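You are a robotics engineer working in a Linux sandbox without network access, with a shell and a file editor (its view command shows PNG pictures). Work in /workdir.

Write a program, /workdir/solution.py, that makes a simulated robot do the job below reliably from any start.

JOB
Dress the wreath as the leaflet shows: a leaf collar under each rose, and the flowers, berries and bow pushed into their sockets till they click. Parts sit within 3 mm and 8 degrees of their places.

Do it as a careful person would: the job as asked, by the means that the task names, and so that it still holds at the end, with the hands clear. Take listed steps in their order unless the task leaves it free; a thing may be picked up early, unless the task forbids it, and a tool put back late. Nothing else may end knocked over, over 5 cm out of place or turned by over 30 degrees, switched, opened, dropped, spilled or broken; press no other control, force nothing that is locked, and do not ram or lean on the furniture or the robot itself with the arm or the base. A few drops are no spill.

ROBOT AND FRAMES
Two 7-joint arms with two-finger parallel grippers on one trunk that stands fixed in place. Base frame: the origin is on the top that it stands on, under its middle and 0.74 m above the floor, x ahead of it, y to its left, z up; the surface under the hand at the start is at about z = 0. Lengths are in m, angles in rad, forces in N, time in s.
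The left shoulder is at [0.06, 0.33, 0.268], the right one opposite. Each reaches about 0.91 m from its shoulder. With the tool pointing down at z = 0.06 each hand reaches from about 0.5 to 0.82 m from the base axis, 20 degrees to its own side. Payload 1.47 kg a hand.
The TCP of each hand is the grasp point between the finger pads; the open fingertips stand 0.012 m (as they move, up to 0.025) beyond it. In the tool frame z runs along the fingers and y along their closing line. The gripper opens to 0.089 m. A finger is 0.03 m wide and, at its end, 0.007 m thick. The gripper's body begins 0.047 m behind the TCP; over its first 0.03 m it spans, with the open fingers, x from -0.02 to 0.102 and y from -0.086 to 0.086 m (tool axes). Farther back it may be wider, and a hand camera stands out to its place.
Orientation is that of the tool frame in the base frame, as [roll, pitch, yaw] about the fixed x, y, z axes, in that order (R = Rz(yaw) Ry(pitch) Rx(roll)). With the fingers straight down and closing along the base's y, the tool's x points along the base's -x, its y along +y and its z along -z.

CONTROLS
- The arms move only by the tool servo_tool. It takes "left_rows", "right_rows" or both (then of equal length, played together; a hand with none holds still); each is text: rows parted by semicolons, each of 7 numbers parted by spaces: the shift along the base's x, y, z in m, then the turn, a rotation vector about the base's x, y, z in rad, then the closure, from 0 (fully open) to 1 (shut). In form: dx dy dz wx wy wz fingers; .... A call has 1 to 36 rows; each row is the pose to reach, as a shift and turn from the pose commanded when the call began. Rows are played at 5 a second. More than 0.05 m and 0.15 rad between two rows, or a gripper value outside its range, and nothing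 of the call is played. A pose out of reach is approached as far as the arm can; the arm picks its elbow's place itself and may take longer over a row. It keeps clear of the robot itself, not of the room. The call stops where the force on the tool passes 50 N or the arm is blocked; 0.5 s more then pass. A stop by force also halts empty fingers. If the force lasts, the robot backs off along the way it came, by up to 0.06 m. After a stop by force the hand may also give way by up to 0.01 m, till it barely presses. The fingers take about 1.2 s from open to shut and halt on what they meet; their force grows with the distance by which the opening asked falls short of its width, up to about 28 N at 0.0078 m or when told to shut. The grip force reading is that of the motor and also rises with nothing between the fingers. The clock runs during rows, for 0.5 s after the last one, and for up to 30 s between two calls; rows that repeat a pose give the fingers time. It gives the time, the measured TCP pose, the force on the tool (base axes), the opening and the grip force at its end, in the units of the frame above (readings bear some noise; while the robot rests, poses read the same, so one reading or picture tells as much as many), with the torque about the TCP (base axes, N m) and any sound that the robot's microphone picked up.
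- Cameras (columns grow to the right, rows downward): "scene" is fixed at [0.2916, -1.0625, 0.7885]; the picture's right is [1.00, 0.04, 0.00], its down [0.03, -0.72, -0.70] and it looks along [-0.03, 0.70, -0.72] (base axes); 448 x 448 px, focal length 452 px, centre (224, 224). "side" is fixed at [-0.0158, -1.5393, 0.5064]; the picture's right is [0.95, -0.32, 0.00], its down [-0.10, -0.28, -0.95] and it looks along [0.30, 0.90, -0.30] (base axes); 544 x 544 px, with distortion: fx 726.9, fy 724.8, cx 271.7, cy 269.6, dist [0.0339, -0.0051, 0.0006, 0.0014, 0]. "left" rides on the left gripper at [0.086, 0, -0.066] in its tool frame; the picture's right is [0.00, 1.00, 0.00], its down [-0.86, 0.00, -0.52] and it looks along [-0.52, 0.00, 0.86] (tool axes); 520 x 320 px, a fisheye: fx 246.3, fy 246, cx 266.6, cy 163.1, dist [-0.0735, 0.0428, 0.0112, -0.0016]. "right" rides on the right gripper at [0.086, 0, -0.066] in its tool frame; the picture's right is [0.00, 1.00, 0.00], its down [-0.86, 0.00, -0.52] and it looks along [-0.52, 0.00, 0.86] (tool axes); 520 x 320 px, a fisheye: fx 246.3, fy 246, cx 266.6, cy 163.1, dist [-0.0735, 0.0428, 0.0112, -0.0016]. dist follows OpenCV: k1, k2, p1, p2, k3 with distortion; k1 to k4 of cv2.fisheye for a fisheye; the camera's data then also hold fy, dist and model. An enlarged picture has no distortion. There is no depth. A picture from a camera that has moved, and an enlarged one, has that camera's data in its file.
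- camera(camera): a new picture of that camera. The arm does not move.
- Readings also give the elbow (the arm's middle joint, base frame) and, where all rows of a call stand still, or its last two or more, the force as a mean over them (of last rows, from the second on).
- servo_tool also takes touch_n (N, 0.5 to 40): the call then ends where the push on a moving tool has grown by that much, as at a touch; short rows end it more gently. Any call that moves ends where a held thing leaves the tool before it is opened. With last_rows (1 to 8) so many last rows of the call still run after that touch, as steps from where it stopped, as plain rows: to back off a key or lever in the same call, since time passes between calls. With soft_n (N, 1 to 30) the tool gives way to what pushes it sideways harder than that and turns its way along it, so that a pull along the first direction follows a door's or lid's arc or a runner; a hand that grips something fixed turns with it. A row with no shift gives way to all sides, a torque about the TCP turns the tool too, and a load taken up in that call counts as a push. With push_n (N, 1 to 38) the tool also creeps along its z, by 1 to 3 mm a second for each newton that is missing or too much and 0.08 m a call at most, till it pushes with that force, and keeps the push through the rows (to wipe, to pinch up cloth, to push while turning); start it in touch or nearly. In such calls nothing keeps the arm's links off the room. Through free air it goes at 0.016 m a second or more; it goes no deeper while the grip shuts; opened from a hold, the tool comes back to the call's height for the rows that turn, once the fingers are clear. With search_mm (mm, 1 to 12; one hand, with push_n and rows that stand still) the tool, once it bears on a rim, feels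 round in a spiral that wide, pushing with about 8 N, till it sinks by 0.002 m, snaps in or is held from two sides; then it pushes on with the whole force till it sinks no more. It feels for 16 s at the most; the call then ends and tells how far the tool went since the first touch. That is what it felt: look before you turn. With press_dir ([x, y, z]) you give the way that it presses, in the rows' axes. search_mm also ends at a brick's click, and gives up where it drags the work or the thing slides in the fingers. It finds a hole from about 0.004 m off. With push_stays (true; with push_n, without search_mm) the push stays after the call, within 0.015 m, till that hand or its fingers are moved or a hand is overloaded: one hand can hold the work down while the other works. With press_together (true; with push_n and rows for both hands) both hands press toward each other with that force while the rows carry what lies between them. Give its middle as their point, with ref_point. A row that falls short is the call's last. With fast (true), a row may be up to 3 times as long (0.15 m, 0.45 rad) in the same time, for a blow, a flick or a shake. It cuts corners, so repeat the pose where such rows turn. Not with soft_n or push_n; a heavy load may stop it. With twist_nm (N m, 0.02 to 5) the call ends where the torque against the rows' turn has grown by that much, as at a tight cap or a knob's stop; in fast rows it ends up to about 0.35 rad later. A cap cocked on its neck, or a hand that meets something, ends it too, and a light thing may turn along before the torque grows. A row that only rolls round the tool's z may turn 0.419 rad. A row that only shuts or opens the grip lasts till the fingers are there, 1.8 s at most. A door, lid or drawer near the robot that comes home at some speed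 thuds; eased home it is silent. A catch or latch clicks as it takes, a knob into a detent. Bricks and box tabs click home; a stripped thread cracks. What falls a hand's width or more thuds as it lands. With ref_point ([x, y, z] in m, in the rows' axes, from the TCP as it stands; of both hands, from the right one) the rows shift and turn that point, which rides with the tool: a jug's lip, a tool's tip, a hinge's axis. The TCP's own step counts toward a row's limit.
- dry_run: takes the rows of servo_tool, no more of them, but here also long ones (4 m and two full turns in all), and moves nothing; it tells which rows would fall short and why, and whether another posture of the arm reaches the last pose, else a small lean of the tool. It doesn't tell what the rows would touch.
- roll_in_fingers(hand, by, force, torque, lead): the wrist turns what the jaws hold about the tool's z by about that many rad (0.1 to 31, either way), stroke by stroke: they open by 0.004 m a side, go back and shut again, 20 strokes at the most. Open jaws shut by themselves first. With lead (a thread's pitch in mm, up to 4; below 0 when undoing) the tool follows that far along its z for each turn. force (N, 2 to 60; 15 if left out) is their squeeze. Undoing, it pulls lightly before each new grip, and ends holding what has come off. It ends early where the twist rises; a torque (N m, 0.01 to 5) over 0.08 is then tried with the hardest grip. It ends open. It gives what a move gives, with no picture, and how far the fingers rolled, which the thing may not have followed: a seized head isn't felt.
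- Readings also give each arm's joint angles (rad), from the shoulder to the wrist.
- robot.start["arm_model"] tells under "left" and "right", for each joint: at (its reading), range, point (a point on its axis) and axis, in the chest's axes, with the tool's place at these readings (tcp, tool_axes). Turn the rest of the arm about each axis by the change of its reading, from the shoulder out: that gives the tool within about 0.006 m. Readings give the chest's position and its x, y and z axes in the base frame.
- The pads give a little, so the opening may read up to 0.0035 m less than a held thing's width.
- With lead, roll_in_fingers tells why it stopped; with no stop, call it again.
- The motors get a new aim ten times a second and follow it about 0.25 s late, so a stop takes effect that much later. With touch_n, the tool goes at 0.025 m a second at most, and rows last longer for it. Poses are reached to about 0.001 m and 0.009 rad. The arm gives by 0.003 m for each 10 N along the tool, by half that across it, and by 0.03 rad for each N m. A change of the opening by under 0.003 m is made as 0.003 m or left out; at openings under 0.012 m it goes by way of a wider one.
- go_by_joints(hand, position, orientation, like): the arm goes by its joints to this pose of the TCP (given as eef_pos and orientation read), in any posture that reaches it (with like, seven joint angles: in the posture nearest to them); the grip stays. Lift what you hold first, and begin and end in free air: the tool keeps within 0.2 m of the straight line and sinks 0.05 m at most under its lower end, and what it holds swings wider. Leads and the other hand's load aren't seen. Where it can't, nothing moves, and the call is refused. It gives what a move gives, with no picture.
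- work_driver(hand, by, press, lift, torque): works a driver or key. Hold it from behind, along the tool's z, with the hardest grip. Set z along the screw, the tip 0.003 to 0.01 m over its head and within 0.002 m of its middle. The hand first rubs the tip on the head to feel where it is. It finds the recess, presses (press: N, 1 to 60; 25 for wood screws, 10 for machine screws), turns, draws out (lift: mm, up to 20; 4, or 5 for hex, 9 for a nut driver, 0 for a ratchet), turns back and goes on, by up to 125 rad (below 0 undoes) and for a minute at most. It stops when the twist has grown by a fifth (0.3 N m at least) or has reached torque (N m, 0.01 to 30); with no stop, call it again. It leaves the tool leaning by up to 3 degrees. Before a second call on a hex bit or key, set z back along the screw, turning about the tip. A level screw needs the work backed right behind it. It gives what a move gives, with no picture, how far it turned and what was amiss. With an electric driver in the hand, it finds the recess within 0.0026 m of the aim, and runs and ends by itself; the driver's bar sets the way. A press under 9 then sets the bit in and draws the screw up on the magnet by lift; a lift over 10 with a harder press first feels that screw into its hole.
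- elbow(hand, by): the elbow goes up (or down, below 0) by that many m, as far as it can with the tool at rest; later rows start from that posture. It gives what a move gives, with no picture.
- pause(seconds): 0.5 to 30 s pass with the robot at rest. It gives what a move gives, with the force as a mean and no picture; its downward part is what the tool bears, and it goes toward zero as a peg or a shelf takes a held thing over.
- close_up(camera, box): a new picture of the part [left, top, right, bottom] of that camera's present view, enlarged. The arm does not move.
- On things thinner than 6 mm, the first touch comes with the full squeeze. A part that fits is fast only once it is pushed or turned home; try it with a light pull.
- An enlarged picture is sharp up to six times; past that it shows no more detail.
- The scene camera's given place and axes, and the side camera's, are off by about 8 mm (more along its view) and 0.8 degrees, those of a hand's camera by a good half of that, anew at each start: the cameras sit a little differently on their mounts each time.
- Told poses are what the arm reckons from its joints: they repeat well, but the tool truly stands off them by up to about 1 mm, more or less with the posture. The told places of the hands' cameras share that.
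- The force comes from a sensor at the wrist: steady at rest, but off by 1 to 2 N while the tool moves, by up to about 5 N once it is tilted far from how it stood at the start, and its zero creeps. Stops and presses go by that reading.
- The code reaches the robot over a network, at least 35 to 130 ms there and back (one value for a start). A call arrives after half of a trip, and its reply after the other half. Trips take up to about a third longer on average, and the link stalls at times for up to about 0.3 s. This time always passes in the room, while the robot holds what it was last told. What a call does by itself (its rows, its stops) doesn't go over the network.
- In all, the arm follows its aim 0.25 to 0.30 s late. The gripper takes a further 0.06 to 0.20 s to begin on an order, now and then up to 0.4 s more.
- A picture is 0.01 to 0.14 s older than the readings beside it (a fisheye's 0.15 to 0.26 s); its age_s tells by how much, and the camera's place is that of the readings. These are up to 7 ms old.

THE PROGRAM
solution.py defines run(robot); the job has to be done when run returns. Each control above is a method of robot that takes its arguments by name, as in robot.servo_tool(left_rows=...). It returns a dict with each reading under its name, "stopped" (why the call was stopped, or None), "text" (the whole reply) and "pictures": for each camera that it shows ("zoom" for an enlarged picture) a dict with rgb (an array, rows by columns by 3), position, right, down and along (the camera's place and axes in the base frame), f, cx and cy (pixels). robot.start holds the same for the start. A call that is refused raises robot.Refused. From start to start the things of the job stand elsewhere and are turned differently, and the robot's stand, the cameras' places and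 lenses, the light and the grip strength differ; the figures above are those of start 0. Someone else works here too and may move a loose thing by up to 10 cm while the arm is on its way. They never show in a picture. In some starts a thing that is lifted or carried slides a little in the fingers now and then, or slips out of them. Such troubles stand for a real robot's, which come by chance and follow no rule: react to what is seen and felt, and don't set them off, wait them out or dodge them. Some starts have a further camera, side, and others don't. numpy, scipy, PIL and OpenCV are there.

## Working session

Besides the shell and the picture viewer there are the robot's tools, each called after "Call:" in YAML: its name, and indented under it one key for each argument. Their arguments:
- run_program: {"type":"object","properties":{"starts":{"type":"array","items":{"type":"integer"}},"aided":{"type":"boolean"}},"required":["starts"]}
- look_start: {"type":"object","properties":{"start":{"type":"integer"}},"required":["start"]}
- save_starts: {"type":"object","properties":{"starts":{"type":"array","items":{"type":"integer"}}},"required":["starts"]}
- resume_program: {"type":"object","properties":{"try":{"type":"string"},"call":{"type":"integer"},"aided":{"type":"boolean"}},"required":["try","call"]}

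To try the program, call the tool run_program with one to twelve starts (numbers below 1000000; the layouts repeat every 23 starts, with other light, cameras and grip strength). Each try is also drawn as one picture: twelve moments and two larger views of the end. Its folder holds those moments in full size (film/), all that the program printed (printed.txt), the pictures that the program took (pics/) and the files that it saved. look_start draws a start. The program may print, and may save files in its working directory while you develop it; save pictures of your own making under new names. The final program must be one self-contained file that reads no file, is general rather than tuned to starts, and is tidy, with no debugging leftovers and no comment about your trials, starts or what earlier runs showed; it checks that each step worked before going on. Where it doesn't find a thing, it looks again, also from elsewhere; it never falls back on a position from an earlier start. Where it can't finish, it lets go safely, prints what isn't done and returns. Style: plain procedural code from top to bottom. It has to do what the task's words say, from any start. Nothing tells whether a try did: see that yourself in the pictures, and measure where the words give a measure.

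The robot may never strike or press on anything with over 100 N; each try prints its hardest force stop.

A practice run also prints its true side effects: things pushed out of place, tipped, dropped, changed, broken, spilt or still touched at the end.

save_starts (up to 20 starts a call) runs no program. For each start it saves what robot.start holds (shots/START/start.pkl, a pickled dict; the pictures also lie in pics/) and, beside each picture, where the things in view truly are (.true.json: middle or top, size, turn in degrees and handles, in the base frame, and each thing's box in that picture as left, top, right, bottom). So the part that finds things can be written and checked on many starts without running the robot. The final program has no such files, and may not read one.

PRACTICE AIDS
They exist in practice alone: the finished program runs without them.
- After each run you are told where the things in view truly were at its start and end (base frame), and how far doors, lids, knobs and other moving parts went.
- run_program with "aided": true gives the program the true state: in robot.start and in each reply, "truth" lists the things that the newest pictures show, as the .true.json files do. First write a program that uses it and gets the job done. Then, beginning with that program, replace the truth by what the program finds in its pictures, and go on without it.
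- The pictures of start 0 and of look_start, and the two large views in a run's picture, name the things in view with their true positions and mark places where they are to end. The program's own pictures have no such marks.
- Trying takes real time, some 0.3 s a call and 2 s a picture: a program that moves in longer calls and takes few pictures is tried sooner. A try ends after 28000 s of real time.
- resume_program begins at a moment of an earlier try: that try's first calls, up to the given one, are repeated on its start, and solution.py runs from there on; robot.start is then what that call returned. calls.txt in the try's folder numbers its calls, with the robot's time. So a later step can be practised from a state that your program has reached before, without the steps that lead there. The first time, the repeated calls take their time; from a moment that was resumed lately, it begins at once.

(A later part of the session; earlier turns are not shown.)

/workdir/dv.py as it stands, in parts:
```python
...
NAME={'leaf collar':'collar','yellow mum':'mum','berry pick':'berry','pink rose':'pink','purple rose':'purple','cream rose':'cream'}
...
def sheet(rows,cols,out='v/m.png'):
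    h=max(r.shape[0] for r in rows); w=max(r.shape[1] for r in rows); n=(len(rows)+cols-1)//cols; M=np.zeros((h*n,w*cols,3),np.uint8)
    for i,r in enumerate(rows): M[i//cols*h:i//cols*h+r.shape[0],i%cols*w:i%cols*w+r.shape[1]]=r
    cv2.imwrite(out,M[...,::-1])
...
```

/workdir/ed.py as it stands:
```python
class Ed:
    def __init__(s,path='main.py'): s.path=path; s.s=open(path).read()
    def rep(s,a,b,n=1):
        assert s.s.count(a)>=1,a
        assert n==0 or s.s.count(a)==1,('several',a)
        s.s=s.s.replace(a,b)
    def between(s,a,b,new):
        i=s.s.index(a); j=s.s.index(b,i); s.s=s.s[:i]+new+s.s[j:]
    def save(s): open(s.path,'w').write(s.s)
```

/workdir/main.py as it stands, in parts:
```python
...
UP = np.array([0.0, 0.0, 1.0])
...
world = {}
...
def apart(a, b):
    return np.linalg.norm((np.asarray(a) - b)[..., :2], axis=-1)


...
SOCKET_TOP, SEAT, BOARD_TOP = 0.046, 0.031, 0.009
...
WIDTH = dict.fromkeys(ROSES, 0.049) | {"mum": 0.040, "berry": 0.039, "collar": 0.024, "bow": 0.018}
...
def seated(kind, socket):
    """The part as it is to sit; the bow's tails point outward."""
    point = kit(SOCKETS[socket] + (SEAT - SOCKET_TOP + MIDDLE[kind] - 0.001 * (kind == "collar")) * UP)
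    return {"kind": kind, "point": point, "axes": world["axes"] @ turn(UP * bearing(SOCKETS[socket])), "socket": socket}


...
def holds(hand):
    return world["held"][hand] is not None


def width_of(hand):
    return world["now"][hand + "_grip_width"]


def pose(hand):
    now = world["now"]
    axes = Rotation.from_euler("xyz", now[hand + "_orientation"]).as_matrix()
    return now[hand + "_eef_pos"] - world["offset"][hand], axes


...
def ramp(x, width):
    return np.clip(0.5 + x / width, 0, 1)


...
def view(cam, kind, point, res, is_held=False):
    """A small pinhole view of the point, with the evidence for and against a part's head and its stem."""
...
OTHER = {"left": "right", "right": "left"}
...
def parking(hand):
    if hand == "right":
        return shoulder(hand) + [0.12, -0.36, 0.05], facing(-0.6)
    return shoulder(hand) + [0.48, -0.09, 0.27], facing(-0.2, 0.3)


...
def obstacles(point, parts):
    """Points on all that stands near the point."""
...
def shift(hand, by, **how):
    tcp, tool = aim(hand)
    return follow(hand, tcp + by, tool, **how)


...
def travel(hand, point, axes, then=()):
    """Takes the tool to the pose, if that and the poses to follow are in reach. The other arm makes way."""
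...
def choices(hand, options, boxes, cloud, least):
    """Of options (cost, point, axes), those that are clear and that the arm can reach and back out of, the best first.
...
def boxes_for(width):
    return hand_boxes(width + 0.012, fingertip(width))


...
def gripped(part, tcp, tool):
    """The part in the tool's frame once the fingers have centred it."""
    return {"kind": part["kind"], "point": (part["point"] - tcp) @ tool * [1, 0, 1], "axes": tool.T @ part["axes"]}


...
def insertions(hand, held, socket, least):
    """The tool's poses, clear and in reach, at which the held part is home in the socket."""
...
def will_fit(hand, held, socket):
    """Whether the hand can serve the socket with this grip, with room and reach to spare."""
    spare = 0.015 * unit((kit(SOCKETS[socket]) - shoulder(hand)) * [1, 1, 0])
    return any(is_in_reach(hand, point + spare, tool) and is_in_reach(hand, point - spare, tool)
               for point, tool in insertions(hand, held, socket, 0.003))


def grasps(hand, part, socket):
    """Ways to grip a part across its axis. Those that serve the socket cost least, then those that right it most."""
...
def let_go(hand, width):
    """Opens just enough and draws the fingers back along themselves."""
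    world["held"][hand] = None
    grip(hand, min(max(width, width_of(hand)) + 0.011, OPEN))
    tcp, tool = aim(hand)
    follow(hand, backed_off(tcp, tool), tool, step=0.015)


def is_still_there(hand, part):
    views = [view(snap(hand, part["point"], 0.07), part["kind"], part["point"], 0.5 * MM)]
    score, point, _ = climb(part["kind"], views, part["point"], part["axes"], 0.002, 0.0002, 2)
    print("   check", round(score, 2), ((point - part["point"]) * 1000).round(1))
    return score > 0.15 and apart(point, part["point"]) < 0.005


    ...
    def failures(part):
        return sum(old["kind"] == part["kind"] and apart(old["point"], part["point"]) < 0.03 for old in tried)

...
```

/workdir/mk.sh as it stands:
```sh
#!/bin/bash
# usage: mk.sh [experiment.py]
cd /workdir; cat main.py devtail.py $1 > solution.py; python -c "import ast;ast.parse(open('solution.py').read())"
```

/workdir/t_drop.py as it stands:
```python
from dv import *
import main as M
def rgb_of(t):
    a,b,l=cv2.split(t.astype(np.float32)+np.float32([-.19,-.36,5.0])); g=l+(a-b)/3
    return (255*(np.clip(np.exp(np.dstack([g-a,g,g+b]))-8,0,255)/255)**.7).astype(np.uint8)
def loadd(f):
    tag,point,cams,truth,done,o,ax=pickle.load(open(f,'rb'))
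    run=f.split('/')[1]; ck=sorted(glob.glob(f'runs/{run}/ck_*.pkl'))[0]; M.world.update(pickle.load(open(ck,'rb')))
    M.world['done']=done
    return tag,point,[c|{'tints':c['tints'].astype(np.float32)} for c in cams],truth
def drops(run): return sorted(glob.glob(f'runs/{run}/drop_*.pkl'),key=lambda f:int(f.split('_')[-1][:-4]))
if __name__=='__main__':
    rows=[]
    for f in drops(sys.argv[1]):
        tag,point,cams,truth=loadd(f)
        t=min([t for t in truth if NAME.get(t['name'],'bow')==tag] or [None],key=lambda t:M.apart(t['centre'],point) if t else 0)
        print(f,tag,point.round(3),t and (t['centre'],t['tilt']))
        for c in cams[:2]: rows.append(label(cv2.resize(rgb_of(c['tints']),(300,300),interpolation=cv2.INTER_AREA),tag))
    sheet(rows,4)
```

```bash
cd /workdir && sed -n 900,1345p main.py
```

```text
    return cams


def spread(directions):
    gaps = [np.linalg.norm(a - b) for a, b in itertools.combinations(directions, 2)]
    return min(gaps) + sum(gaps)


def survey(first):
    """Notes roughly where all the loose parts are. Each survey looks from other sides."""
    cams = []
    for y in (-0.34, 0, 0.3):
        cams += views_of("right", kit([0, y, 0.02]), 0.15, 0.3, None, first)
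    if cams:
        world["parts"] = spot(cams, world["origin"], (0.36, 0.64))
    print("   survey", len(cams), [(p["kind"], *p["point"][:2].round(2).tolist()) for p in world["parts"]])


def look(hand, point, first):
    """Fits all the loose parts near the point. False if the hand cannot get a good look."""
    cams = views_of(hand, np.r_[point[:2], 0.03], 0.14, 0.19, 0.13, first)
    if len(cams) < 2:
        return False
    fitted = [fit(part["kind"], cams, part["point"]) for part in spot(cams, point, 0.12)]
    found = []
    for part in sorted(fitted, key=lambda part: -part["score"]):
        is_new = all(np.linalg.norm(part["point"] - other["point"]) > 0.025 for other in found)
        if is_new and part["score"] > 0.35 and 0 < part["point"][2] < 0.11 and is_loose(part):
            found.append(part)
    world["parts"] = found + [old for old in world["parts"] if apart(old["point"], point) > 0.07
                              and all(apart(old["point"], new["point"]) > 0.025 for new in found)]
    print("   look", hand, [describe(p) for p in fitted])
    return True


def describe(p):
    return "%s %s %.0fdeg %.2f" % (p["kind"], (p["point"] * 1000).round(1), np.degrees(np.arccos(np.clip(p["axes"][2, 2], -1, 1))), p.get("score", 0))


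# ---------------------------------------------------------------- picking up and putting down

# How far the tool may lean with its camera above it and with its camera under it, and at a socket.
MOST_LEAN, LEAST_LEAN, SOCKET_LEAN = 1.1, -0.63, 0.9


def boxes_for(width):
    return hand_boxes(width + 0.012, fingertip(width))


def backed_off(point, axes):
    return point + axes[:, 2] * 0.055 / axes[2, 2]


def gripped(part, tcp, tool):
    """The part in the tool's frame once the fingers have centred it."""
    return {"kind": part["kind"], "point": (part["point"] - tcp) @ tool * [1, 0, 1], "axes": tool.T @ part["axes"]}


def tool_for(held, point, axes):
    """The tool's pose that puts the held part at a pose."""
    tool = axes @ held["axes"].T
    return point - tool @ held["point"], tool


def insertions(hand, held, socket, least):
    """The tool's poses, clear and in reach, at which the held part is home in the socket."""
    kind, seat = held["kind"], seated(held["kind"], socket)
    if lean_of(held["axes"].T) > SOCKET_LEAN:
        return iter(())
    options = [(0, *tool_for(held, seat["point"], seat["axes"] @ turn(UP * spin)))
               for spin in circle(1 if kind == "bow" else 36)]
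    return choices(hand, options, boxes_for(WIDTH[kind]), obstacles(seat["point"], world["parts"]), least)


def will_fit(hand, held, socket):
    """Whether the hand can serve the socket with this grip, with room and reach to spare."""
    spare = 0.015 * unit((kit(SOCKETS[socket]) - shoulder(hand)) * [1, 1, 0])
    return any(is_in_reach(hand, point + spare, tool) and is_in_reach(hand, point - spare, tool)
               for point, tool in insertions(hand, held, socket, 0.003))


def grasps(hand, part, socket):
    """Ways to grip a part across its axis. Those that serve the socket cost least, then those that right it most."""
    kind, axes, options, serves = part["kind"], part["axes"], [], {}
    if kind != "bow":
        axes = swing(UP, axes[:, 2]) @ turn(UP * (bearing(axes[:, 2]) + np.pi / 2))
    for spin in circle(2 if kind == "bow" else 24):
        for askew in (0, 0.2, -0.2) if kind == "collar" else np.arange(-18, 18) * np.pi / 18:
            tool, key = axes @ facing(spin + np.pi / 2, askew), (askew, spin * (kind == "bow"))
            if lean_of(tool) > MOST_LEAN:
                continue
            depths = np.array(DEPTHS[kind]) - {"collar": 0.015, "bow": 0.009}.get(kind, 0) * abs(np.sin(askew))
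            points = [part["point"] - (fingertip(WIDTH[kind]) - depth) * tool[:, 2] for depth in depths]
            if key not in serves:
                serves[key] = will_fit(hand, gripped(part, points[0], tool), socket)
            cost = abs(askew) if serves[key] else 2 + 2 * max(0.1 * abs(askew), askew - MOST_LEAN, LEAST_LEAN - askew)
            cost += 0.5 * lean_of(tool) + 0.5 * max(0, lean_of(tool) - 0.5) + 0.7 * abs(tool[2, 1])
            for rank, point in enumerate(points):
                for side in (0,) if kind == "bow" else (0, 0.006, -0.006):
                    options.append((cost + 0.15 * rank + 30 * abs(side), point + side * tool[:, 0], tool))
    return options


def let_go(hand, width):
    """Opens just enough and draws the fingers back along themselves."""
    world["held"][hand] = None
    grip(hand, min(max(width, width_of(hand)) + 0.011, OPEN))
    tcp, tool = aim(hand)
    follow(hand, backed_off(tcp, tool), tool, step=0.015)


def is_still_there(hand, part):
    views = [view(snap(hand, part["point"], 0.07), part["kind"], part["point"], 0.5 * MM)]
    score, point, _ = climb(part["kind"], views, part["point"], part["axes"], 0.002, 0.0002, 2)
    print("   check", round(score, 2), ((point - part["point"]) * 1000).round(1))
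    return score > 0.15 and apart(point, part["point"]) < 0.005


def pick(hand, part, socket, least):
    """Picks the part up for the socket. None if the hand has no way to it, else whether it worked."""
    width, others = WIDTH[part["kind"]], [other for other in world["parts"] if other is not part]
    ways = choices(hand, grasps(hand, part, socket), boxes_for(width), obstacles(part["point"], others), least)
    for point, axes in itertools.islice(ways, 25):
        if travel(hand, backed_off(point, axes), axes, [(point, axes)]):
            break
    else:
        return None
    print("   grasp lean %.0f askew %.0f room %.1f" % (np.degrees(lean_of(axes)), np.degrees(lean_of(part["axes"].T @ axes)), 1000 * room(boxes_for(width), point, axes, obstacles(part["point"], others))))
    grip(hand, width + 0.012)
    if not is_still_there(hand, part):
        return False
    follow(hand, point, axes, step=0.005, touch_n=4)
    print("   reached", ((pose(hand)[0] - point) * 1000).round(1))
    if not is_at(hand, point, axes, 0.004) or not 0.6 < grip(hand, 0.0) / width < 1.2:
        print("   no grip", width_of(hand))
        let_go(hand, width)
        return False
    print("   width", width_of(hand), world["now"][hand + "_ft_force"])
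    world["held"][hand], world["parts"] = gripped(part, *pose(hand)), others
    shift(hand, 0.03 * UP, step=0.01)
    return True


def lay_down(hand):
    """Puts the held part on a free place of the board, as nearly upright as the hand can lean."""
    held, boxes, stands = world["held"][hand], boxes_for(width_of(hand)), []
    for lean, sideways in itertools.product(np.arange(-1.1, 1.11, 0.1), (0, 0.15, -0.15, 0.4, -0.4, 0.7, -0.7)):
        tool = facing(0, lean) @ turn([sideways, 0, 0])
        part_low, hand_low = (corners(held) @ tool[2]).min(), box_corners(boxes, 0, tool)[..., 2].min()
        low = min(part_low, hand_low - 0.004)
        cost = np.arccos(np.clip(tool[2] @ held["axes"][:, 2], -1, 1)) + 40 * (part_low - low) + 0.1 * abs(sideways)
        if lean_of(tool) < MOST_LEAN + 0.01 and part_low - low < 0.025:
            stands += [(cost, low, turn(UP * spin) @ tool) for spin in circle(24)]
    places = kit(plane(np.array([0, 0.29, BOARD_TOP]), (0.1, 0.06), 0.02).reshape(-1, 3))
    taken = [part["point"] for part in world["parts"]] + [world["origin"]]
    for _ in range(4):
        space = np.min([apart(places, point) for point in taken], 0)
        place = places[np.argmax(np.minimum(space, 0.12) - 0.05 * apart(places, kit([0, 0.27, 0])))]
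        taken.append(place)
        options = [(cost, place - tool @ held["point"] * [1, 1, 0] - low * UP, tool) for cost, low, tool in stands]
        for point, tool in itertools.islice(choices(hand, options, boxes, obstacles(place, world["parts"]), 0.002), 40):
            if travel(hand, point + 0.03 * UP, tool, [(point, tool), (backed_off(point, tool), tool)]):
                follow(hand, point - 0.003 * UP, tool, step=0.003, touch_n=3)
                print("   laid down, lean %.0f, tilt %.0f, height %.1f" % (np.degrees(lean_of(tool)), np.degrees(np.arccos(np.clip(tool[2] @ held["axes"][:, 2], -1, 1))), 1000 * (pose(hand)[0] - point)[2]))
                if holds(hand) and pose(hand)[0][2] < point[2] + 0.015:
                    let_go(hand, WIDTH[held["kind"]])
                    world["parts"].append({"kind": held["kind"], "point": place + 0.02 * UP, "axes": np.eye(3), "score": 1})
            if not holds(hand):
                return
            if world["now"]["stopped"]:
                break


# ---------------------------------------------------------------- fitting a part to the wreath

HOVER = SOCKET_TOP - SEAT + 0.005


def station():
    """A point over the free end of the board, and the pose from which the left camera sees it against bare wood."""
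    options = []
    for point in kit([(x, y, 0.125) for x in (0.08, 0.04, 0.0) for y in (0.39, 0.35)]):
        outward = bearing(point - shoulder("right"))
        back, watcher = facing(outward, 0.62)[:, 0], facing(outward, -0.18)
        eye = point + 0.315 * back - watcher @ world["lens"]["left"]["position"]
        behind = point - back * (point[2] - 0.04) / back[2]
        if is_in_reach("left", eye, watcher):
            options.append((min([0.075] + [apart(behind, part["point"]) for part in world["parts"]]), point, eye, watcher))
    return max(options, key=lambda option: option[0])[1:]


def measure():
    """Measures how the part sits in the right hand: the left camera watches its stem while the hand rolls."""
    held, cams, (middle, eye, watcher) = world["held"]["right"], [], station()
    open_wide("left")
    if not (is_at("left", eye, watcher, 0.005) or travel("left", eye, watcher)):
        return False
    rolls = np.array([-1.57, 1.57, 2.8] if held["axes"][0, 2] > 0.1 else [-1.57, 0, 1.57])
    for roll in rolls * (1 if joints_of("right")[6] < 0 else -1):
        tool = facing(bearing(middle - shoulder("right")), 0.42) @ turn(UP * roll)
        if not (holds("right") and travel("right", middle - tool @ held["point"], tool)):
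            return False
        cams.append(seen_from(snap("left", middle + 0.01 * tool[:, 2], 0.056), *pose("right")))
    part = fit_stem(held, cams, width_of("right")) if holds("right") else None
    if part:
        world["held"]["right"] = part
    return part is not None


def finger_mask(v, width, sides):
    """Where a view in the tool's frame shows the ends of the fingers on these sides."""
    mask = np.zeros(v["tints"].shape[:2], np.float32)
    for side, (thick, short) in itertools.product(sides, ((0.007, 0), (0.013, 0.0105))):
        box = list(itertools.product((0.0155, -0.0155), side * (width / 2 + np.array([0, thick])),
                                     fingertip(width) - np.array([short, 0.05])))
        cv2.fillConvexPoly(mask, cv2.convexHull(np.rint(project(v, box) * 16).astype(np.int32)), 1, shift=4)
    return mask


def stem_views(cams, kind, width):
    """Views of a held part. The arms reckon a little differently, so the views are set right by the fingers."""
    res, edge, views, agreement = 0.25 * MM, 32, [], 0
    for cam in cams:
        v = view(cam, kind, fingertip(width) * UP, res, is_held=True)
        a, b, light = cv2.split(v["tints"])
        black = ramp(-light - 1.3, 0.8) * ramp(0.3 - abs(a - 0.05), 0.1)
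        mask = finger_mask(v, width, (1, -1))
        ends = abs(np.arange(len(mask)) - v["centre"][1])[:, None] < 0.022 / res
        template = ((blur(mask, 2) - blur(mask, 8)) * ends)[edge:-edge, edge:-edge]
        agreement += cv2.matchTemplate(black, template, cv2.TM_CCORR) * abs(unit(cam["position"])[1])
        views.append(v | {"dark": 2 * ramp(-light - 0.6, 0.8) * ramp(a + 0.1, 0.2) - 1})
    for v in views:
        v["centre"] = v["centre"] + cv2.minMaxLoc(agreement)[3] - edge
        front = finger_mask(v, width, [side for side in (1, -1) if side * v["position"][1] > -0.1])
        v["dark"] = blur(v["dark"] * (1 - cv2.dilate(front, np.ones((5, 5)))), 0.0006 / res)
    return views


def stem_contrast(v, tips, ways):
    """For each guess at the stem, how much darker it is than what lies beside it and beyond its tip."""
    along, aside, weights = np.transpose(
        [(h, side * r, w) for h in range(2, 14, 2) for side in (1, -1) for r, w in ((1.5, 1), (3.5, -1))]
        + [(1, 0, 4), (-1, 0, -4)])
    across = np.cross(ways, tips - v["position"])
    across /= np.linalg.norm(across, axis=1)[:, None]
    points = tips[:, None] + MM * (along[:, None] * ways[:, None] + aside[:, None] * across[:, None])
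    uv = project(v, points).astype(np.float32)
    return cv2.remap(v["dark"], uv[..., 0], uv[..., 1], cv2.INTER_LINEAR) @ weights / abs(weights).sum()


def fit_stem(held, cams, width):
    """The held part's pose in the hand, from its stem. None if the pictures do not show the stem plainly."""
    kind, views = held["kind"], stem_views(cams, held["kind"], width)

    def best_of(tips, tops):
        ways = (tops - tips) / np.linalg.norm(tops - tips, axis=1)[:, None]
        strain = (tips + MIDDLE[kind] * ways - held["point"]) / [0.03, 0.015, 0.05]
        i = np.argmax(sum(stem_contrast(v, tips, ways) for v in views) - (strain ** 2).sum(1))
        return tips[i], ways[i]

    cube = np.array(list(itertools.product(np.arange(-0.018, 0.0181, 0.0015), repeat=3)))
    tip, way = best_of(held["point"] - MIDDLE[kind] * held["axes"][:, 2] + cube, held["point"])
    moves = np.array(list(itertools.product((0, 1, -1), repeat=6)))
    for step in np.repeat([0.001, 0.0005, 0.0002, 0.0001], 4):
        tip, way = best_of(tip + step * moves[:, :3], tip + 0.012 * way + step * moves[:, 3:])
    contrasts = [stem_contrast(v, tip[None], way[None])[0] for v in views]
    point, axes = tip + MIDDLE[kind] * way, swing(held["axes"][:, 2], way) @ held["axes"]
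    if kind == "bow":
        axes = max((axes @ turn(UP * a) for a in np.arange(-0.3, 0.3, 0.01)), key=lambda r: match(kind, views, point, r))
    print("   measured", kind, "moved", ((point - held["point"]) * 1000).round(1), "turned", np.degrees(turn_between(held["axes"], axes)).round(),
          "contrast", np.round(contrasts, 2), "aside", (views[0]["centre"] - np.array(views[0]["dark"].shape) // 2) * 0.25)
    return {"kind": kind, "point": point, "axes": axes} if min(contrasts) > 0.2 and np.mean(contrasts) > 0.4 else None


def sight(hand, socket):
    """How far off its place the hand's own camera sees the socket, from straight above. None if it sees none."""
    top, tools = kit(SOCKETS[socket]), [facing(angle) for angle in circle(8)]
    if not holds(hand):
        open_wide(hand)
    options = [(0, top + 0.115 * UP - 0.07 * tool[:, 0], tool) for tool in tools]
    for point, tool in itertools.islice(choices(hand, options, outline(hand), world["tall"], 0.01), 3):
        found = find_socket(snap(hand, top, 0.035), top, 0.012) if travel(hand, point, tool) else None
        print("   sight", socket, None if found is None else ((found - top) * 1000).round(1))
        if found is not None:
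            return found - top
    return None


def insert(hand, home, tool):
    """Lowers the held part from above its socket to the pose home. True if it went on, or clicked in."""
    kind = world["held"][hand]["kind"]
    for aside in [np.zeros(3)] + [0.0015 * heading(n * np.pi / 3) for n in (0, 2, 4, 1, 3, 5)]:
        if aside.any():
            follow(hand, home + aside + HOVER * UP, tool)
        said = follow(hand, home + aside - 0.0005 * UP, tool, step=0.0015, touch_n=4)["text"]
        height = (pose(hand)[0] - home)[2]
        print("   probe", (aside[:2] * 1000).round(1), "height %.1f" % (1000 * height))
        if height < 0.009 or not holds(hand):
            break
    for push in (10, 16, 24):
        if kind != "collar" and height < 0.009 and holds(hand) and "snap" not in said:
            said = follow(hand, home + aside - 0.009 * UP, tool, step=0.001, touch_n=push)["text"]
            print("   push", push, "height %.1f" % (1000 * (pose(hand)[0] - home)[2]), "snap" in said)
    if "snap" in said or (kind == "collar" and height < 0.009 and holds(hand)):
        return True
    shift(hand, 0.025 * UP, step=0.005)
    return False


def turn_back(hand, socket, offset):
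    """The wreath lies loose between its pegs. By the part just clicked in, takes it back to where it lay."""
    arm = (kit(SOCKETS[socket]) - world["origin"]) * [1, 1, 0]
    back, (tcp, tool) = turn(np.cross(offset, arm) / (arm @ arm)), aim(hand)
    stem = kit(SOCKETS[socket]) + offset
    follow(hand, stem - offset + back @ (tcp - stem), back @ tool, step=0.001, touch_n=10)


def fit_to_wreath(hand, socket, offset):
    """Puts the held part in its socket, which was seen this far off its place. True if it is home."""
    kind = world["held"][hand]["kind"]
    for attempt in range(1 if kind == "collar" else 3):
        if not (holds(hand) and any(insertions(hand, world["held"][hand], socket, 0))):
            return False
        if kind != "collar" and not measure():
            return False
        offset = sight(hand, socket) if attempt or offset is None else offset
        if offset is None or not holds(hand):
            return False
        for point, tool in itertools.islice(insertions(hand, world["held"][hand], socket, 0.001), 12):
            home = point + offset
            if travel(hand, home + HOVER * UP, tool, [(home, tool), (backed_off(home, tool), tool)]) or not holds(hand):
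                break
        else:
            return False
        print("   socket", socket, "lean %.0f" % np.degrees(lean_of(tool)))
        if holds(hand) and insert(hand, home, tool):
            if kind != "collar" and np.linalg.norm(offset) > 0.0015:
                turn_back(hand, socket, offset)
            let_go(hand, WIDTH[kind])
            return True
    return False


def open_jobs(kinds):
    """The parts of these kinds that are still to be fitted, each with its socket."""
    jobs = [(kind, socket) for kind in kinds for socket, shown in enumerate(LAYOUT)
            if shown == kind or (kind == "collar" and shown in ROSES)]
    return [job for job in jobs if all(job != (part["kind"], part["socket"]) for part in world["done"])]


def fetch(hand, part, failures):
    """Tries to bring the part to its socket. None if the hand has no way to it, else whether it got hold of it."""
    kind = part["kind"]
    socket = (max if hand == "left" else min)(socket for _, socket in open_jobs([kind]))
    can_fit = hand == "right" or kind == "collar"
    offset = sight(hand, socket) if can_fit else None
    if not look(hand, part["point"], 0.25 * failures):
        return None
    near = [other for other in world["parts"] if other["kind"] == kind and apart(other["point"], part["point"]) < 0.04]
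    if not near:
        return False
    part = min(near, key=lambda other: apart(other["point"], part["point"]))
    picked = pick(hand, part, socket, 0.0015 - 0.001 * failures)
    if holds(hand) and can_fit and fit_to_wreath(hand, socket, offset):
        world["done"].append(seated(kind, socket))
        print("%s in socket %d at %.0f s" % (kind, socket, world["now"]["clock"]))
    elif holds(hand):
        lay_down(hand)
    return picked


def find_fallen():
    """Looks for a part that has slipped out of the fingers: first where it fell, then everywhere."""
    (kind, point), world["fallen"] = world["fallen"], None
    known = [part["point"] for part in world["parts"] if part["kind"] == kind]
    look("right", point, 0) or look("left", point, 0)
    if not any(part["kind"] == kind and all(apart(part["point"], old) > 0.03 for old in known) for part in world["parts"]):
        survey(0.35)


def do_step(step):
    """Fits all the parts of the kinds that make one step of the leaflet. True if none is left."""
    tried, surveys = [], 0

    def failures(part):
        return sum(old["kind"] == part["kind"] and apart(old["point"], part["point"]) < 0.03 for old in tried)

    def rank(part):
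        is_on_wreath = apart(part["point"], world["origin"]) < 0.16
        return (part["score"] < 0.55, failures(part), not is_on_wreath, kinds.index(part["kind"]),
                apart(part["point"], kit([0, 0.15, 0])))

    for _ in range(20 + 4 * len(open_jobs(step))):
        kinds = [kind for kind, _ in open_jobs(step)]
        if not kinds or any(world["held"].values()):
            break
        if world["fallen"]:
            find_fallen()
        wanted = [part for part in world["parts"] if part["kind"] in kinds and failures(part) < 4]
        if not wanted:
            surveys += 1
            if surveys > 4:
                break
            survey(0.7 * surveys)
            continue
        part = min(wanted, key=rank)
        print(describe(part), failures(part))
        far = part["kind"] == "collar" and in_kit(part["point"])[1] > 0.36
        for hand in ("left", "right") if far else ("right", "left"):
            picked = fetch(hand, part, failures(part))
            if picked is not None:
                break
        if not picked:
            tried.append(part)
    return not open_jobs(step)


def begin(robot):
    start, hands = robot.start, ("left", "right")
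    world.update(robot=robot, now=dict(start), arms=start["arm_model"], axes=np.eye(3), parts=[], done=[],
                 offset=dict.fromkeys(hands, np.zeros(3)), mount=dict.fromkeys(hands, np.zeros(6)),
                 opening=dict.fromkeys(hands, OPEN), held=dict.fromkeys(hands), fallen=None)
    world["aim"] = {hand: pose(hand) for hand in hands}
    world["lens"] = {hand: seen_from(camera(start["pictures"][hand]), *pose(hand)) for hand in hands}
    world["parked"] = {hand: balls(hand, posture(hand, *parking(hand))) for hand in hands}


def dress():
    for step in STEPS:
        if not do_step(step):
            break


def run(robot):
    begin(robot)
    if set_up():
        survey(0.0)
        dress()
    for hand in OTHER:
        travel(hand, *parking(hand))
    left_over = ["%s at socket %d" % job for step in STEPS for job in open_jobs(step)]
    print("Not done: " + ", ".join(left_over) if left_over else "The wreath is dressed.")
```

```bash
cd /workdir && cat t_d3.py t_off.py dv.py exp_drop.py; ls runs | tail -30; ls runs/023_start2 | head -40
```

```text
from t_drop import *
import time
def evid(cam,kind,part,n=190):
    point=part['point']; v=M.view(cam,kind,point,.0005); o=rgb_of(v['tints'])
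    e=np.dstack([np.clip(v['head']/.0005**2,0,1)*255,np.clip((v['stem']/.0005**2-(kind=='collar'))/3,0,1)*255,np.clip(-v['head']/.0005**2,0,1)*160]).astype(np.uint8); o=np.ascontiguousarray(o)
    for name,P in M.SHAPES[kind]:
        q=M.project(v,(P-M.MIDDLE[kind]*M.UP)@part['axes'].T+part['point']); cv2.polylines(o,[cv2.convexHull(np.rint(q*16).astype(np.int32))],True,(255,255,255),1,cv2.LINE_AA,4)
    return [cv2.resize(o,(n,n),interpolation=cv2.INTER_AREA),cv2.resize(e,(n,n),interpolation=cv2.INTER_AREA)]
if __name__=='__main__':
  rows=[]
  for f in drops(sys.argv[1]):
    M.world['moss']=.15; tag,point,cams,truth=loadd(f); t0=time.time()
    S=M.spot(cams,point,.12); print(f,tag,'spots',[(p['kind'],*(p['point']*1000).round().tolist(),round(float(p['score']),2)) for p in S])
    shown=False
    for p in S:
        q=M.fit(p['kind'],cams,p['point']); T=[t for t in truth if NAME.get(t['name'],'bow')==q['kind'] and M.apart(t['centre'],q['point'])<.03]
        print('    ',M.describe(q),M.is_loose(q),'truth',[(t['centre'],t['tilt']) for t in T])
        if q['kind']==tag and not shown and M.apart(q['point'],point)<.08:
            shown=True
            for c in cams: rows+=evid(c,tag,q)
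    print('    %.1f s'%(time.time()-t0))
  sheet(rows,6)
from dv import *
import main as M, lib
class R: pass
def boot(s):
    r=R(); r.start=pickle.load(open(f'shots/{s}/start.pkl','rb')); M.begin(r); D=pickle.load(open(f'data/{s}.pkl','rb'))
    M.world['origin']=np.r_[D['right'][6:8],0]; M.put_leaflet(.212,0,0,.004); return D
if __name__=='__main__':
  for s in range(23):
    D=boot(s); P=M.world['now']['pictures']; c=M.world['origin']
    e=[M.apart(M.find_wreath([M.camera(P[k]) for k in ks]),c)*1000 for ks in(['scene'],['scene','left'],list(P))]
    t0=time.time(); x=M.solve_mount([M.camera(p) for h,p in D['cal'] if h=='right'],c+[.03,-.03,0]); t1=time.time()
    F=M.spot([M.camera(p) for p in D['over']],c,(.36,.64)); t2=time.time()
    miss=[(NAME[t['name']],t['tilt']) for t in D['truth'] if not any(f['kind']==NAME[t['name']] and M.apart(f['point'],t['centre'])<.02 for f in F)]
    from collections import Counter
    n=Counter(f['kind'] for f in F); n.subtract(dict(cream=2,pink=2,purple=2,mum=4,berry=3,bow=1,collar=6))
    print(s,np.round(e),'%.1f %.1f'%(t1-t0,t2-t1),'miss',miss,{k:v for k,v in n.items() if v})
# dev helpers
import pickle,numpy as np,cv2,time,sys
np.set_printoptions(precision=4,suppress=True,linewidth=170)
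NAME={'leaf collar':'collar','yellow mum':'mum','berry pick':'berry','pink rose':'pink','purple rose':'purple','cream rose':'cream'}
HEIGHT={'collar':.014,'mum':.0405,'berry':.044,'pink':.0465,'purple':.0465,'cream':.0465,'bow':.04}
def conv(S,p):
    c={'position':np.array(p['position']),'axes':np.stack([p['right'],p['down'],p['along']],1),'f':np.array([p['f'],p.get('fy',p['f'])]),'centre':np.array([p['cx'],p['cy']])-.5,'rgb':p['rgb']}
    if p.get('model')=='fisheye': c['dist']=p['dist']
    c['tints']=S.tints(p['rgb']); return c
def best3(S,T,X):
    out=[]
    for k in range(0,len(T),4 if len(T)>4 else 2):
        G=T[k:k+(4 if len(T)>4 else 2)]
        def marg(c):
            uv=S.project(c,X); return min(*uv,*(np.array(c['rgb'].shape[1::-1])-uv))
        c=max(G,key=marg)
        if marg(c)>0: out.append(c)
    return out
def draw(S,kind,cam,p,R,rad=.05,n=150):
    d=S.unit(p-cam['position']); U=S.unit(np.cross(d,[0,0,1.])); V=np.cross(d,U); g=np.arange(-n//2,n//2)*2*rad/n
    o=S.sample(cam,cam['rgb'],p+g[None,:,None]*U+g[:,None,None]*V); o=(255*(o/255.)**.7).astype(np.uint8)
    v={'position':cam['position'],'axes':np.stack([U,V,d],1),'f':np.linalg.norm(p-cam['position'])/(2*rad/n),'centre':np.array([n//2,n//2])}
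    for name,P in S.SHAPES[kind]:
        uv=S.project(v,(P-S.MIDDLE[kind]*S.UP)@R.T+p); cv2.polylines(o,[cv2.convexHull(np.rint(uv*16).astype(np.int32))],True,(255,255,255) if name=='head' else (0,255,255),1,cv2.LINE_AA,4)
    return o
def sheet(rows,cols,out='v/m.png'):
    h=max(r.shape[0] for r in rows); w=max(r.shape[1] for r in rows); n=(len(rows)+cols-1)//cols; M=np.zeros((h*n,w*cols,3),np.uint8)
    for i,r in enumerate(rows): M[i//cols*h:i//cols*h+r.shape[0],i%cols*w:i%cols*w+r.shape[1]]=r
    cv2.imwrite(out,M[...,::-1])
def label(o,t): o=np.ascontiguousarray(o); cv2.putText(o,t,(3,12),0,.42,(255,255,0),1,cv2.LINE_AA); return o
import json,glob
def pic(path):
    p=json.load(open(path+'.json')); p['rgb']=cv2.imread(path+'.png')[...,::-1].copy(); return p


def drop_test(path, plan):
    def run(robot):
        world.update(_pickle.load(open("/workdir/runs/" + path, "rb")), robot=robot)
        world["now"].update(robot.start)
        _count[0] = int(path.split("_")[-1][:-4])
        rng = np.random.default_rng(_count[0] + len(plan))
        def record(tag, point):
            cams = views_of("right", np.r_[point[:2], 0.03], 0.14, 0.19, 0.13, rng.uniform(0, 0.5))
            truth = call("camera", camera="scene").get("truth")
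            _pickle.dump((tag, point, _small(cams), truth, world["done"], world["origin"], world["axes"]), open("drop_%d.pkl" % _count[0], "wb"))
            print("recorded", tag)
        for kind, socket, aside, height, tilt in plan:
            loose = [p for p in world["parts"] if p["kind"] == kind and apart(p["point"], world["origin"]) > 0.2]
            if not loose:
                continue
            part = min(loose, key=lambda p: apart(p["point"], kit([0, 0.1, 0])))
            look("right", part["point"], 0)
            near = [p for p in world["parts"] if p["kind"] == kind and apart(p["point"], part["point"]) < 0.04]
            if not near or not pick("right", near[0], 6, 0.001):
                continue
            target = kit(SOCKETS[socket] + np.r_[aside, height] * MM) + MIDDLE[kind] * UP
            tool = facing(bearing(target - shoulder("right")), tilt)
            if travel("right", target - tool @ world["held"]["right"]["point"], tool):
                world["held"]["right"] = None
                grip("right", OPEN)
                call("pause", seconds=2)
                record(kind, target)
            else:
                lay_down("right")
        for hand in OTHER:
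            travel(hand, *parking(hand))
    return run
010_start0
010_start12
011_start0
012_start0
013_start0
013_start1
013_start5
014_start0
014_start1
015_start0
016_start0
017_start0
018_start0
019_start0
019_start9
020_start0
020_start1
020_start10
020_start15
020_start2
020_start3
021_start1
021_start15
022_start0
022_start10
022_start15
022_start2
022_start3
022_start4
023_start2
calls.txt
ck_109.pkl
ck_143.pkl
ck_178.pkl
ck_204.pkl
ck_216.pkl
ck_252.pkl
ck_285.pkl
ck_312.pkl
ck_57.pkl
ck_66.pkl
ck_75.pkl
drop_109.pkl
drop_143.pkl
drop_178.pkl
drop_252.pkl
drop_285.pkl
drop_351.pkl
film
film.png
log.txt
out.txt
pics
printed.txt
solution.py
```

```bash
cd /workdir && cat t_drop.py | head -30; cat > t_d4.py <<'E'
from t_drop import *
rows=[]
for f in drops('023_start2'):
    M.world['moss']=.15; tag,point,cams,truth=loadd(f)
    if tag not in('collar','bow'): continue
    T=[t for t in truth if NAME.get(t['name'],'bow')==tag and M.apart(t['centre'],point)<.08]
    p=np.array(T[0]['centre']) if T else point*[1,1,0]+[0,0,.05]
    for c in cams:
        v=M.view(c,'bow',p,.0005); t=v['tints']
        a=np.clip((t[...,0])/.7,0,1); 
        rows+= [cv2.resize(rgb_of(t),(200,200),interpolation=cv2.INTER_AREA), cv2.resize(cv2.applyColorMap(np.uint8(a*255),cv2.COLORMAP_TURBO)[...,::-1],(200,200),interpolation=cv2.INTER_AREA)]
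sheet(rows,6)
E
python t_d4.py
```

```text
from dv import *
import main as M
def rgb_of(t):
    a,b,l=cv2.split(t.astype(np.float32)+np.float32([-.19,-.36,5.0])); g=l+(a-b)/3
    return (255*(np.clip(np.exp(np.dstack([g-a,g,g+b]))-8,0,255)/255)**.7).astype(np.uint8)
def loadd(f):
    tag,point,cams,truth,done,o,ax=pickle.load(open(f,'rb'))
    run=f.split('/')[1]; ck=sorted(glob.glob(f'runs/{run}/ck_*.pkl'))[0]; M.world.update(pickle.load(open(ck,'rb')))
    M.world['done']=done
    return tag,point,[c|{'tints':c['tints'].astype(np.float32)} for c in cams],truth
def drops(run): return sorted(glob.glob(f'runs/{run}/drop_*.pkl'),key=lambda f:int(f.split('_')[-1][:-4]))
if __name__=='__main__':
    rows=[]
    for f in drops(sys.argv[1]):
        tag,point,cams,truth=loadd(f)
        t=min([t for t in truth if NAME.get(t['name'],'bow')==tag] or [None],key=lambda t:M.apart(t['centre'],point) if t else 0)
        print(f,tag,point.round(3),t and (t['centre'],t['tilt']))
        for c in cams[:2]: rows.append(label(cv2.resize(rgb_of(c['tints']),(300,300),interpolation=cv2.INTER_AREA),tag))
    sheet(rows,4)
```

View /workdir/v/m.png

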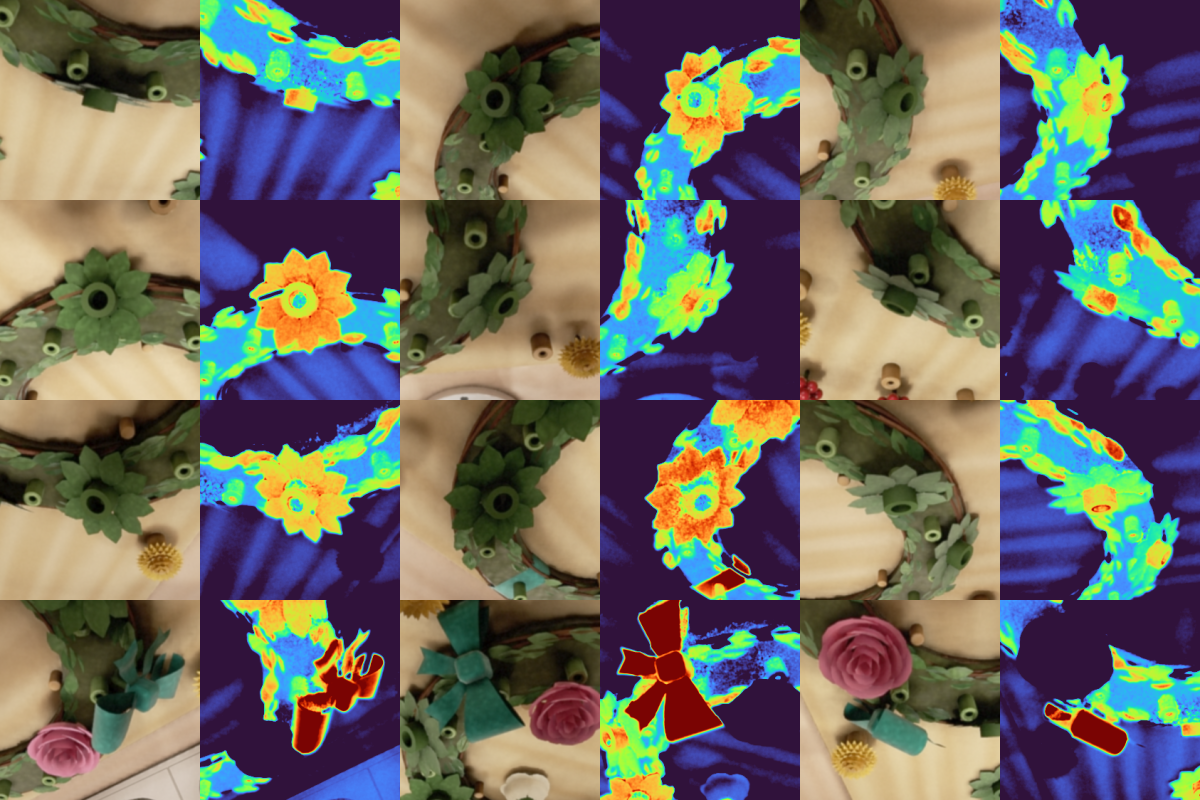

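```bash
cd /workdir && cp main.py old_main4.py && cat > e1.py <<'E'
from ed import Ed
e=Ed()
e.rep('''    c["collar"] = c["collar"] * np.where(ring, ramp(tint[..., 0] - world["moss"] - 0.15, 0.1), 1)
''','''    c["collar"] = np.where(ring, green * ramp(tint[..., 0] - world["moss"] - 0.14, 0.1), c["collar"])
''')
e.rep('''            least = 0.47 if kind in ("cream", "collar") else 0.3
''','''            least = {"cream": 0.42, "collar": 0.45}.get(kind, 0.3)
''')
e.rep('''    ways = choices(hand, grasps(hand, part, socket), boxes_for(width), obstacles(part["point"], others), least)
''','''    ways = choices(hand, grasps(hand, part, socket, others), boxes_for(width), obstacles(part["point"], others), least)
''')
e.rep('def insertions(hand, held, socket, least):','def insertions(hand, held, socket, others, least):')
e.rep('obstacles(seat["point"], world["parts"]), least)','obstacles(seat["point"], others), least)')
e.rep('def will_fit(hand, held, socket):','def will_fit(hand, held, socket, others):')
e.rep('insertions(hand, held, socket, 0.003))','insertions(hand, held, socket, others, 0.003))')
e.rep('def grasps(hand, part, socket):','def grasps(hand, part, socket, others):')
e.rep('gripped(part, points[0], tool), socket)','gripped(part, points[0], tool), socket, others)')
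e.rep('world["held"][hand], socket, 0))','world["held"][hand], socket, world["parts"], 0))')
e.rep('world["held"][hand], socket, 0.001), 12)','world["held"][hand], socket, world["parts"], 0.001), 12)')
e.rep('''            let_go(hand, WIDTH[kind])
            return True
    return False
''','''            held, (tcp, tool) = world["held"][hand], pose(hand)
            let_go(hand, WIDTH[kind])
            if kind == "collar":
                is_still_there(hand, seated(kind, socket) | {"axes": tool @ held["axes"]})
            return True
    return False
''')
e.rep('''    for hand in OTHER:
        travel(hand, *parking(hand))
    left_over''','''    for hand in OTHER:
        if holds(hand):
            shift(hand, (BOARD_TOP - pose(hand)[0][2]) * UP, step=0.005, touch_n=3)
            let_go(hand, width_of(hand))
        travel(hand, *parking(hand))
    left_over''')
e.save()
E
python e1.py && python t_d3.py 023_start2 | cut -c1-200; sed -i 's/M.world\[.origin.\]=np.r_\[D/M.world["moss"]=.13; M.world["origin"]=np.r_[D/' t_off.py; python t_off.py; ./mk.sh
```

```text
runs/023_start2/drop_109.pkl collar spots [('collar', 347.0, -101.0, 40.0, 0.56)]
     collar [346.8 -90.1  41.6] 48deg 0.66 True truth [([0.347, -0.092, 0.04], 46)]
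    1.4 s
runs/023_start2/drop_143.pkl collar spots [('mum', 191.0, -443.0, 34.0, 0.84), ('collar', 261.0, -371.0, 40.0, 0.59)]
     mum [ 190.4 -442.8   36. ] 3deg 1.03 True truth [([0.191, -0.443, 0.029], 0)]
     collar [ 259.4 -381.3   39.8] 43deg 0.70 True truth [([0.26, -0.379, 0.037], 40)]
    1.7 s
runs/023_start2/drop_178.pkl collar spots [('mum', 188.0, -70.0, 34.0, 0.83), ('collar', 271.0, -130.0, 40.0, 0.67), ('collar', 349.0, -99.0, 40.0, 0.48)]
     mum [190.4 -70.6  36.5] 12deg 1.05 True truth [([0.19, -0.07, 0.031], 0)]
     collar [ 269.8 -130.    52.4] 27deg 0.93 True truth [([0.268, -0.13, 0.05], 25)]
     collar [348.2 -90.4  40.5] 47deg 0.47 True truth [([0.347, -0.092, 0.04], 46)]
    2.5 s
runs/023_start2/drop_252.pkl cream spots [('mum', 189.0, -69.0, 34.0, 0.83), ('collar', 272.0, -128.0, 40.0, 0.66), ('cream', 282.0, -213.0, 34.0, 0.47)]
     mum [190.1 -70.2  37.1] 11deg 1.06 True truth [([0.19, -0.07, 0.031], 0)]
     collar [ 269.7 -129.7   52.3] 27deg 0.82 True truth [([0.268, -0.13, 0.05], 25)]
     cream [ 283.7 -219.3   19.8] 179deg 0.99 True truth [([0.284, -0.219, 0.032], 180)]
    2.5 s
runs/023_start2/drop_285.pkl pink spots [('pink', 427.0, -186.0, 60.0, 0.85), ('cream', 538.0, -68.0, 34.0, 0.47)]
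     pink [ 428.  -186.3   62.5] 2deg 1.05 True truth [([0.428, -0.186, 0.052], 0)]
     cream [559.3 -64.9  24.8] 72deg 0.29 False truth []
    1.6 s
runs/023_start2/drop_351.pkl bow spots [('pink', 426.0, -187.0, 60.0, 0.85), ('mum', 470.0, -72.0, 34.0, 0.84), ('bow', 435.0, -108.0, 34.0, 0.65), ('collar', 348.0, -100.0, 40.0, 0.56)]
     pink [ 428.  -186.6   63. ] 4deg 0.99 True truth [([0.428, -0.186, 0.052], 0)]
     mum [470.1 -70.5  37.1] 8deg 1.13 True truth [([0.47, -0.07, 0.031], 0)]
     bow [ 430.7 -121.3   45.5] 129deg 0.63 True truth []
     collar [346.7 -89.8  41.6] 45deg 0.63 True truth [([0.347, -0.091, 0.039], 45)]
    3.9 s
   calibrated 4 52 0.15 [ 329.1 -240.2    0.1   -1.6]
0 [25. 11. 10.] 0.8 2.6 miss [] {'cream': 2}
   calibrated 4 49 0.1 [ 380.4 -189.7   -0.2   -1.5]
1 [28. 11.  7.] 0.8 2.6 miss [] {'berry': 2, 'cream': 1}
   calibrated 4 51 0.13 [ 330.1 -240.3    0.     2.6]
2 [5. 7. 0.] 0.7 2.6 miss [('berry', 180)] {'cream': 1}
   calibrated 4 52 0.2 [ 329.3 -239.9    0.2   -3.6]
3 [20. 15.  4.] 0.8 3.1 miss [] {'berry': 1, 'cream': 5}
   calibrated 4 50 0.16 [ 329.9 -240.2    0.2    2.7]
4 [28. 25.  7.] 0.8 2.7 miss [] {'berry': 2, 'cream': 1}
   calibrated 4 50 0.12 [ 329.8 -239.8   -0.4   -2.8]
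5 [41. 27. 23.] 0.8 2.7 miss [] {'berry': 1, 'cream': 2}
   calibrated 4 51 0.09 [ 330.9 -239.1   -0.1   -0.1]
6 [4. 4. 4.] 0.7 3.0 miss [] {'berry': 1, 'cream': 2}
   calibrated 4 51 0.12 [ 330.  -239.2    0.5   -0.4]
7 [15. 11.  6.] 0.9 2.7 miss [] {'berry': 1, 'cream': 3, 'bow': 1}
   calibrated 4 52 0.13 [ 329.9 -240.4    0.9   -1.9]
8 [11.  5.  5.] 0.9 2.9 miss [] {'cream': 2}
   calibrated 4 52 0.11 [ 330.1 -240.2   -0.3    3.6]
9 [5. 0. 0.] 1.0 2.9 miss [] {'berry': 2, 'cream': 3}
   calibrated 4 51 0.12 [ 329.5 -240.7    0.4   -1.2]
10 [20. 14.  7.] 1.1 3.1 miss [('berry', 180)] {'berry': 1, 'cream': 1}
   calibrated 4 51 0.17 [ 328.7 -240.5    0.5   -1.4]
11 [22. 19. 13.] 0.9 2.8 miss [] {'cream': 4, 'collar': 1}
   calibrated 4 50 0.15 [ 330.  -240.     0.3    2.3]
12 [26. 21. 16.] 0.8 2.8 miss [] {'berry': 1, 'cream': 1}
   calibrated 4 51 0.17 [ 329.9 -239.9    0.    -0.9]
13 [16. 10. 10.] 0.8 2.8 miss [] {'cream': 2}
   calibrated 4 52 0.14 [ 329.8 -239.6   -0.4   -0.5]
14 [16. 12. 16.] 0.8 3.0 miss [] {'cream': 4}
   calibrated 4 51 0.12 [ 330.7 -238.8   -0.6   -2.6]
15 [16.  4.  8.] 1.0 2.8 miss [] {'berry': 2, 'cream': 1}
   calibrated 4 50 0.22 [ 329.8 -239.3    0.7   -1.3]
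16 [8. 5. 5.] 1.0 2.8 miss [] {'berry': 2, 'cream': 3}
   calibrated 4 51 0.13 [ 379.2 -240.3    0.5   -0.7]
17 [ 5. 10.  8.] 0.9 2.7 miss [] {'cream': 1}
   calibrated 4 51 0.14 [ 329.3 -239.4    0.4    0.7]
18 [17. 13.  6.] 0.8 2.7 miss [] {'cream': 2}
   calibrated 4 53 0.11 [ 329.6 -239.6   -0.8    0.5]
19 [5. 5. 1.] 0.8 3.1 miss [] {'berry': 1, 'cream': 4}
   calibrated 4 51 0.23 [ 329.9 -240.5    0.1   -1.3]
20 [25. 21. 14.] 1.0 3.0 miss [] {'cream': 1}
   calibrated 4 51 0.19 [ 329.6 -239.8    0.1    1. ]
21 [32. 21. 14.] 0.9 2.9 miss [] {'cream': 2, 'bow': 1}
   calibrated 4 53 0.18 [ 330.6 -240.2    0.8   -1.9]
22 [21. 21. 16.] 0.9 3.3 miss [] {'cream': 6}
```

```bash
cd /workdir && cat > e1.py <<'E'
from ed import Ed
e=Ed()
e.rep('return (part["score"] < 0.55, failures(part),','return (-min(part["score"], 0.55), failures(part),')
e.save()
E
python e1.py && ./mk.sh
```

```text
(no output)
```

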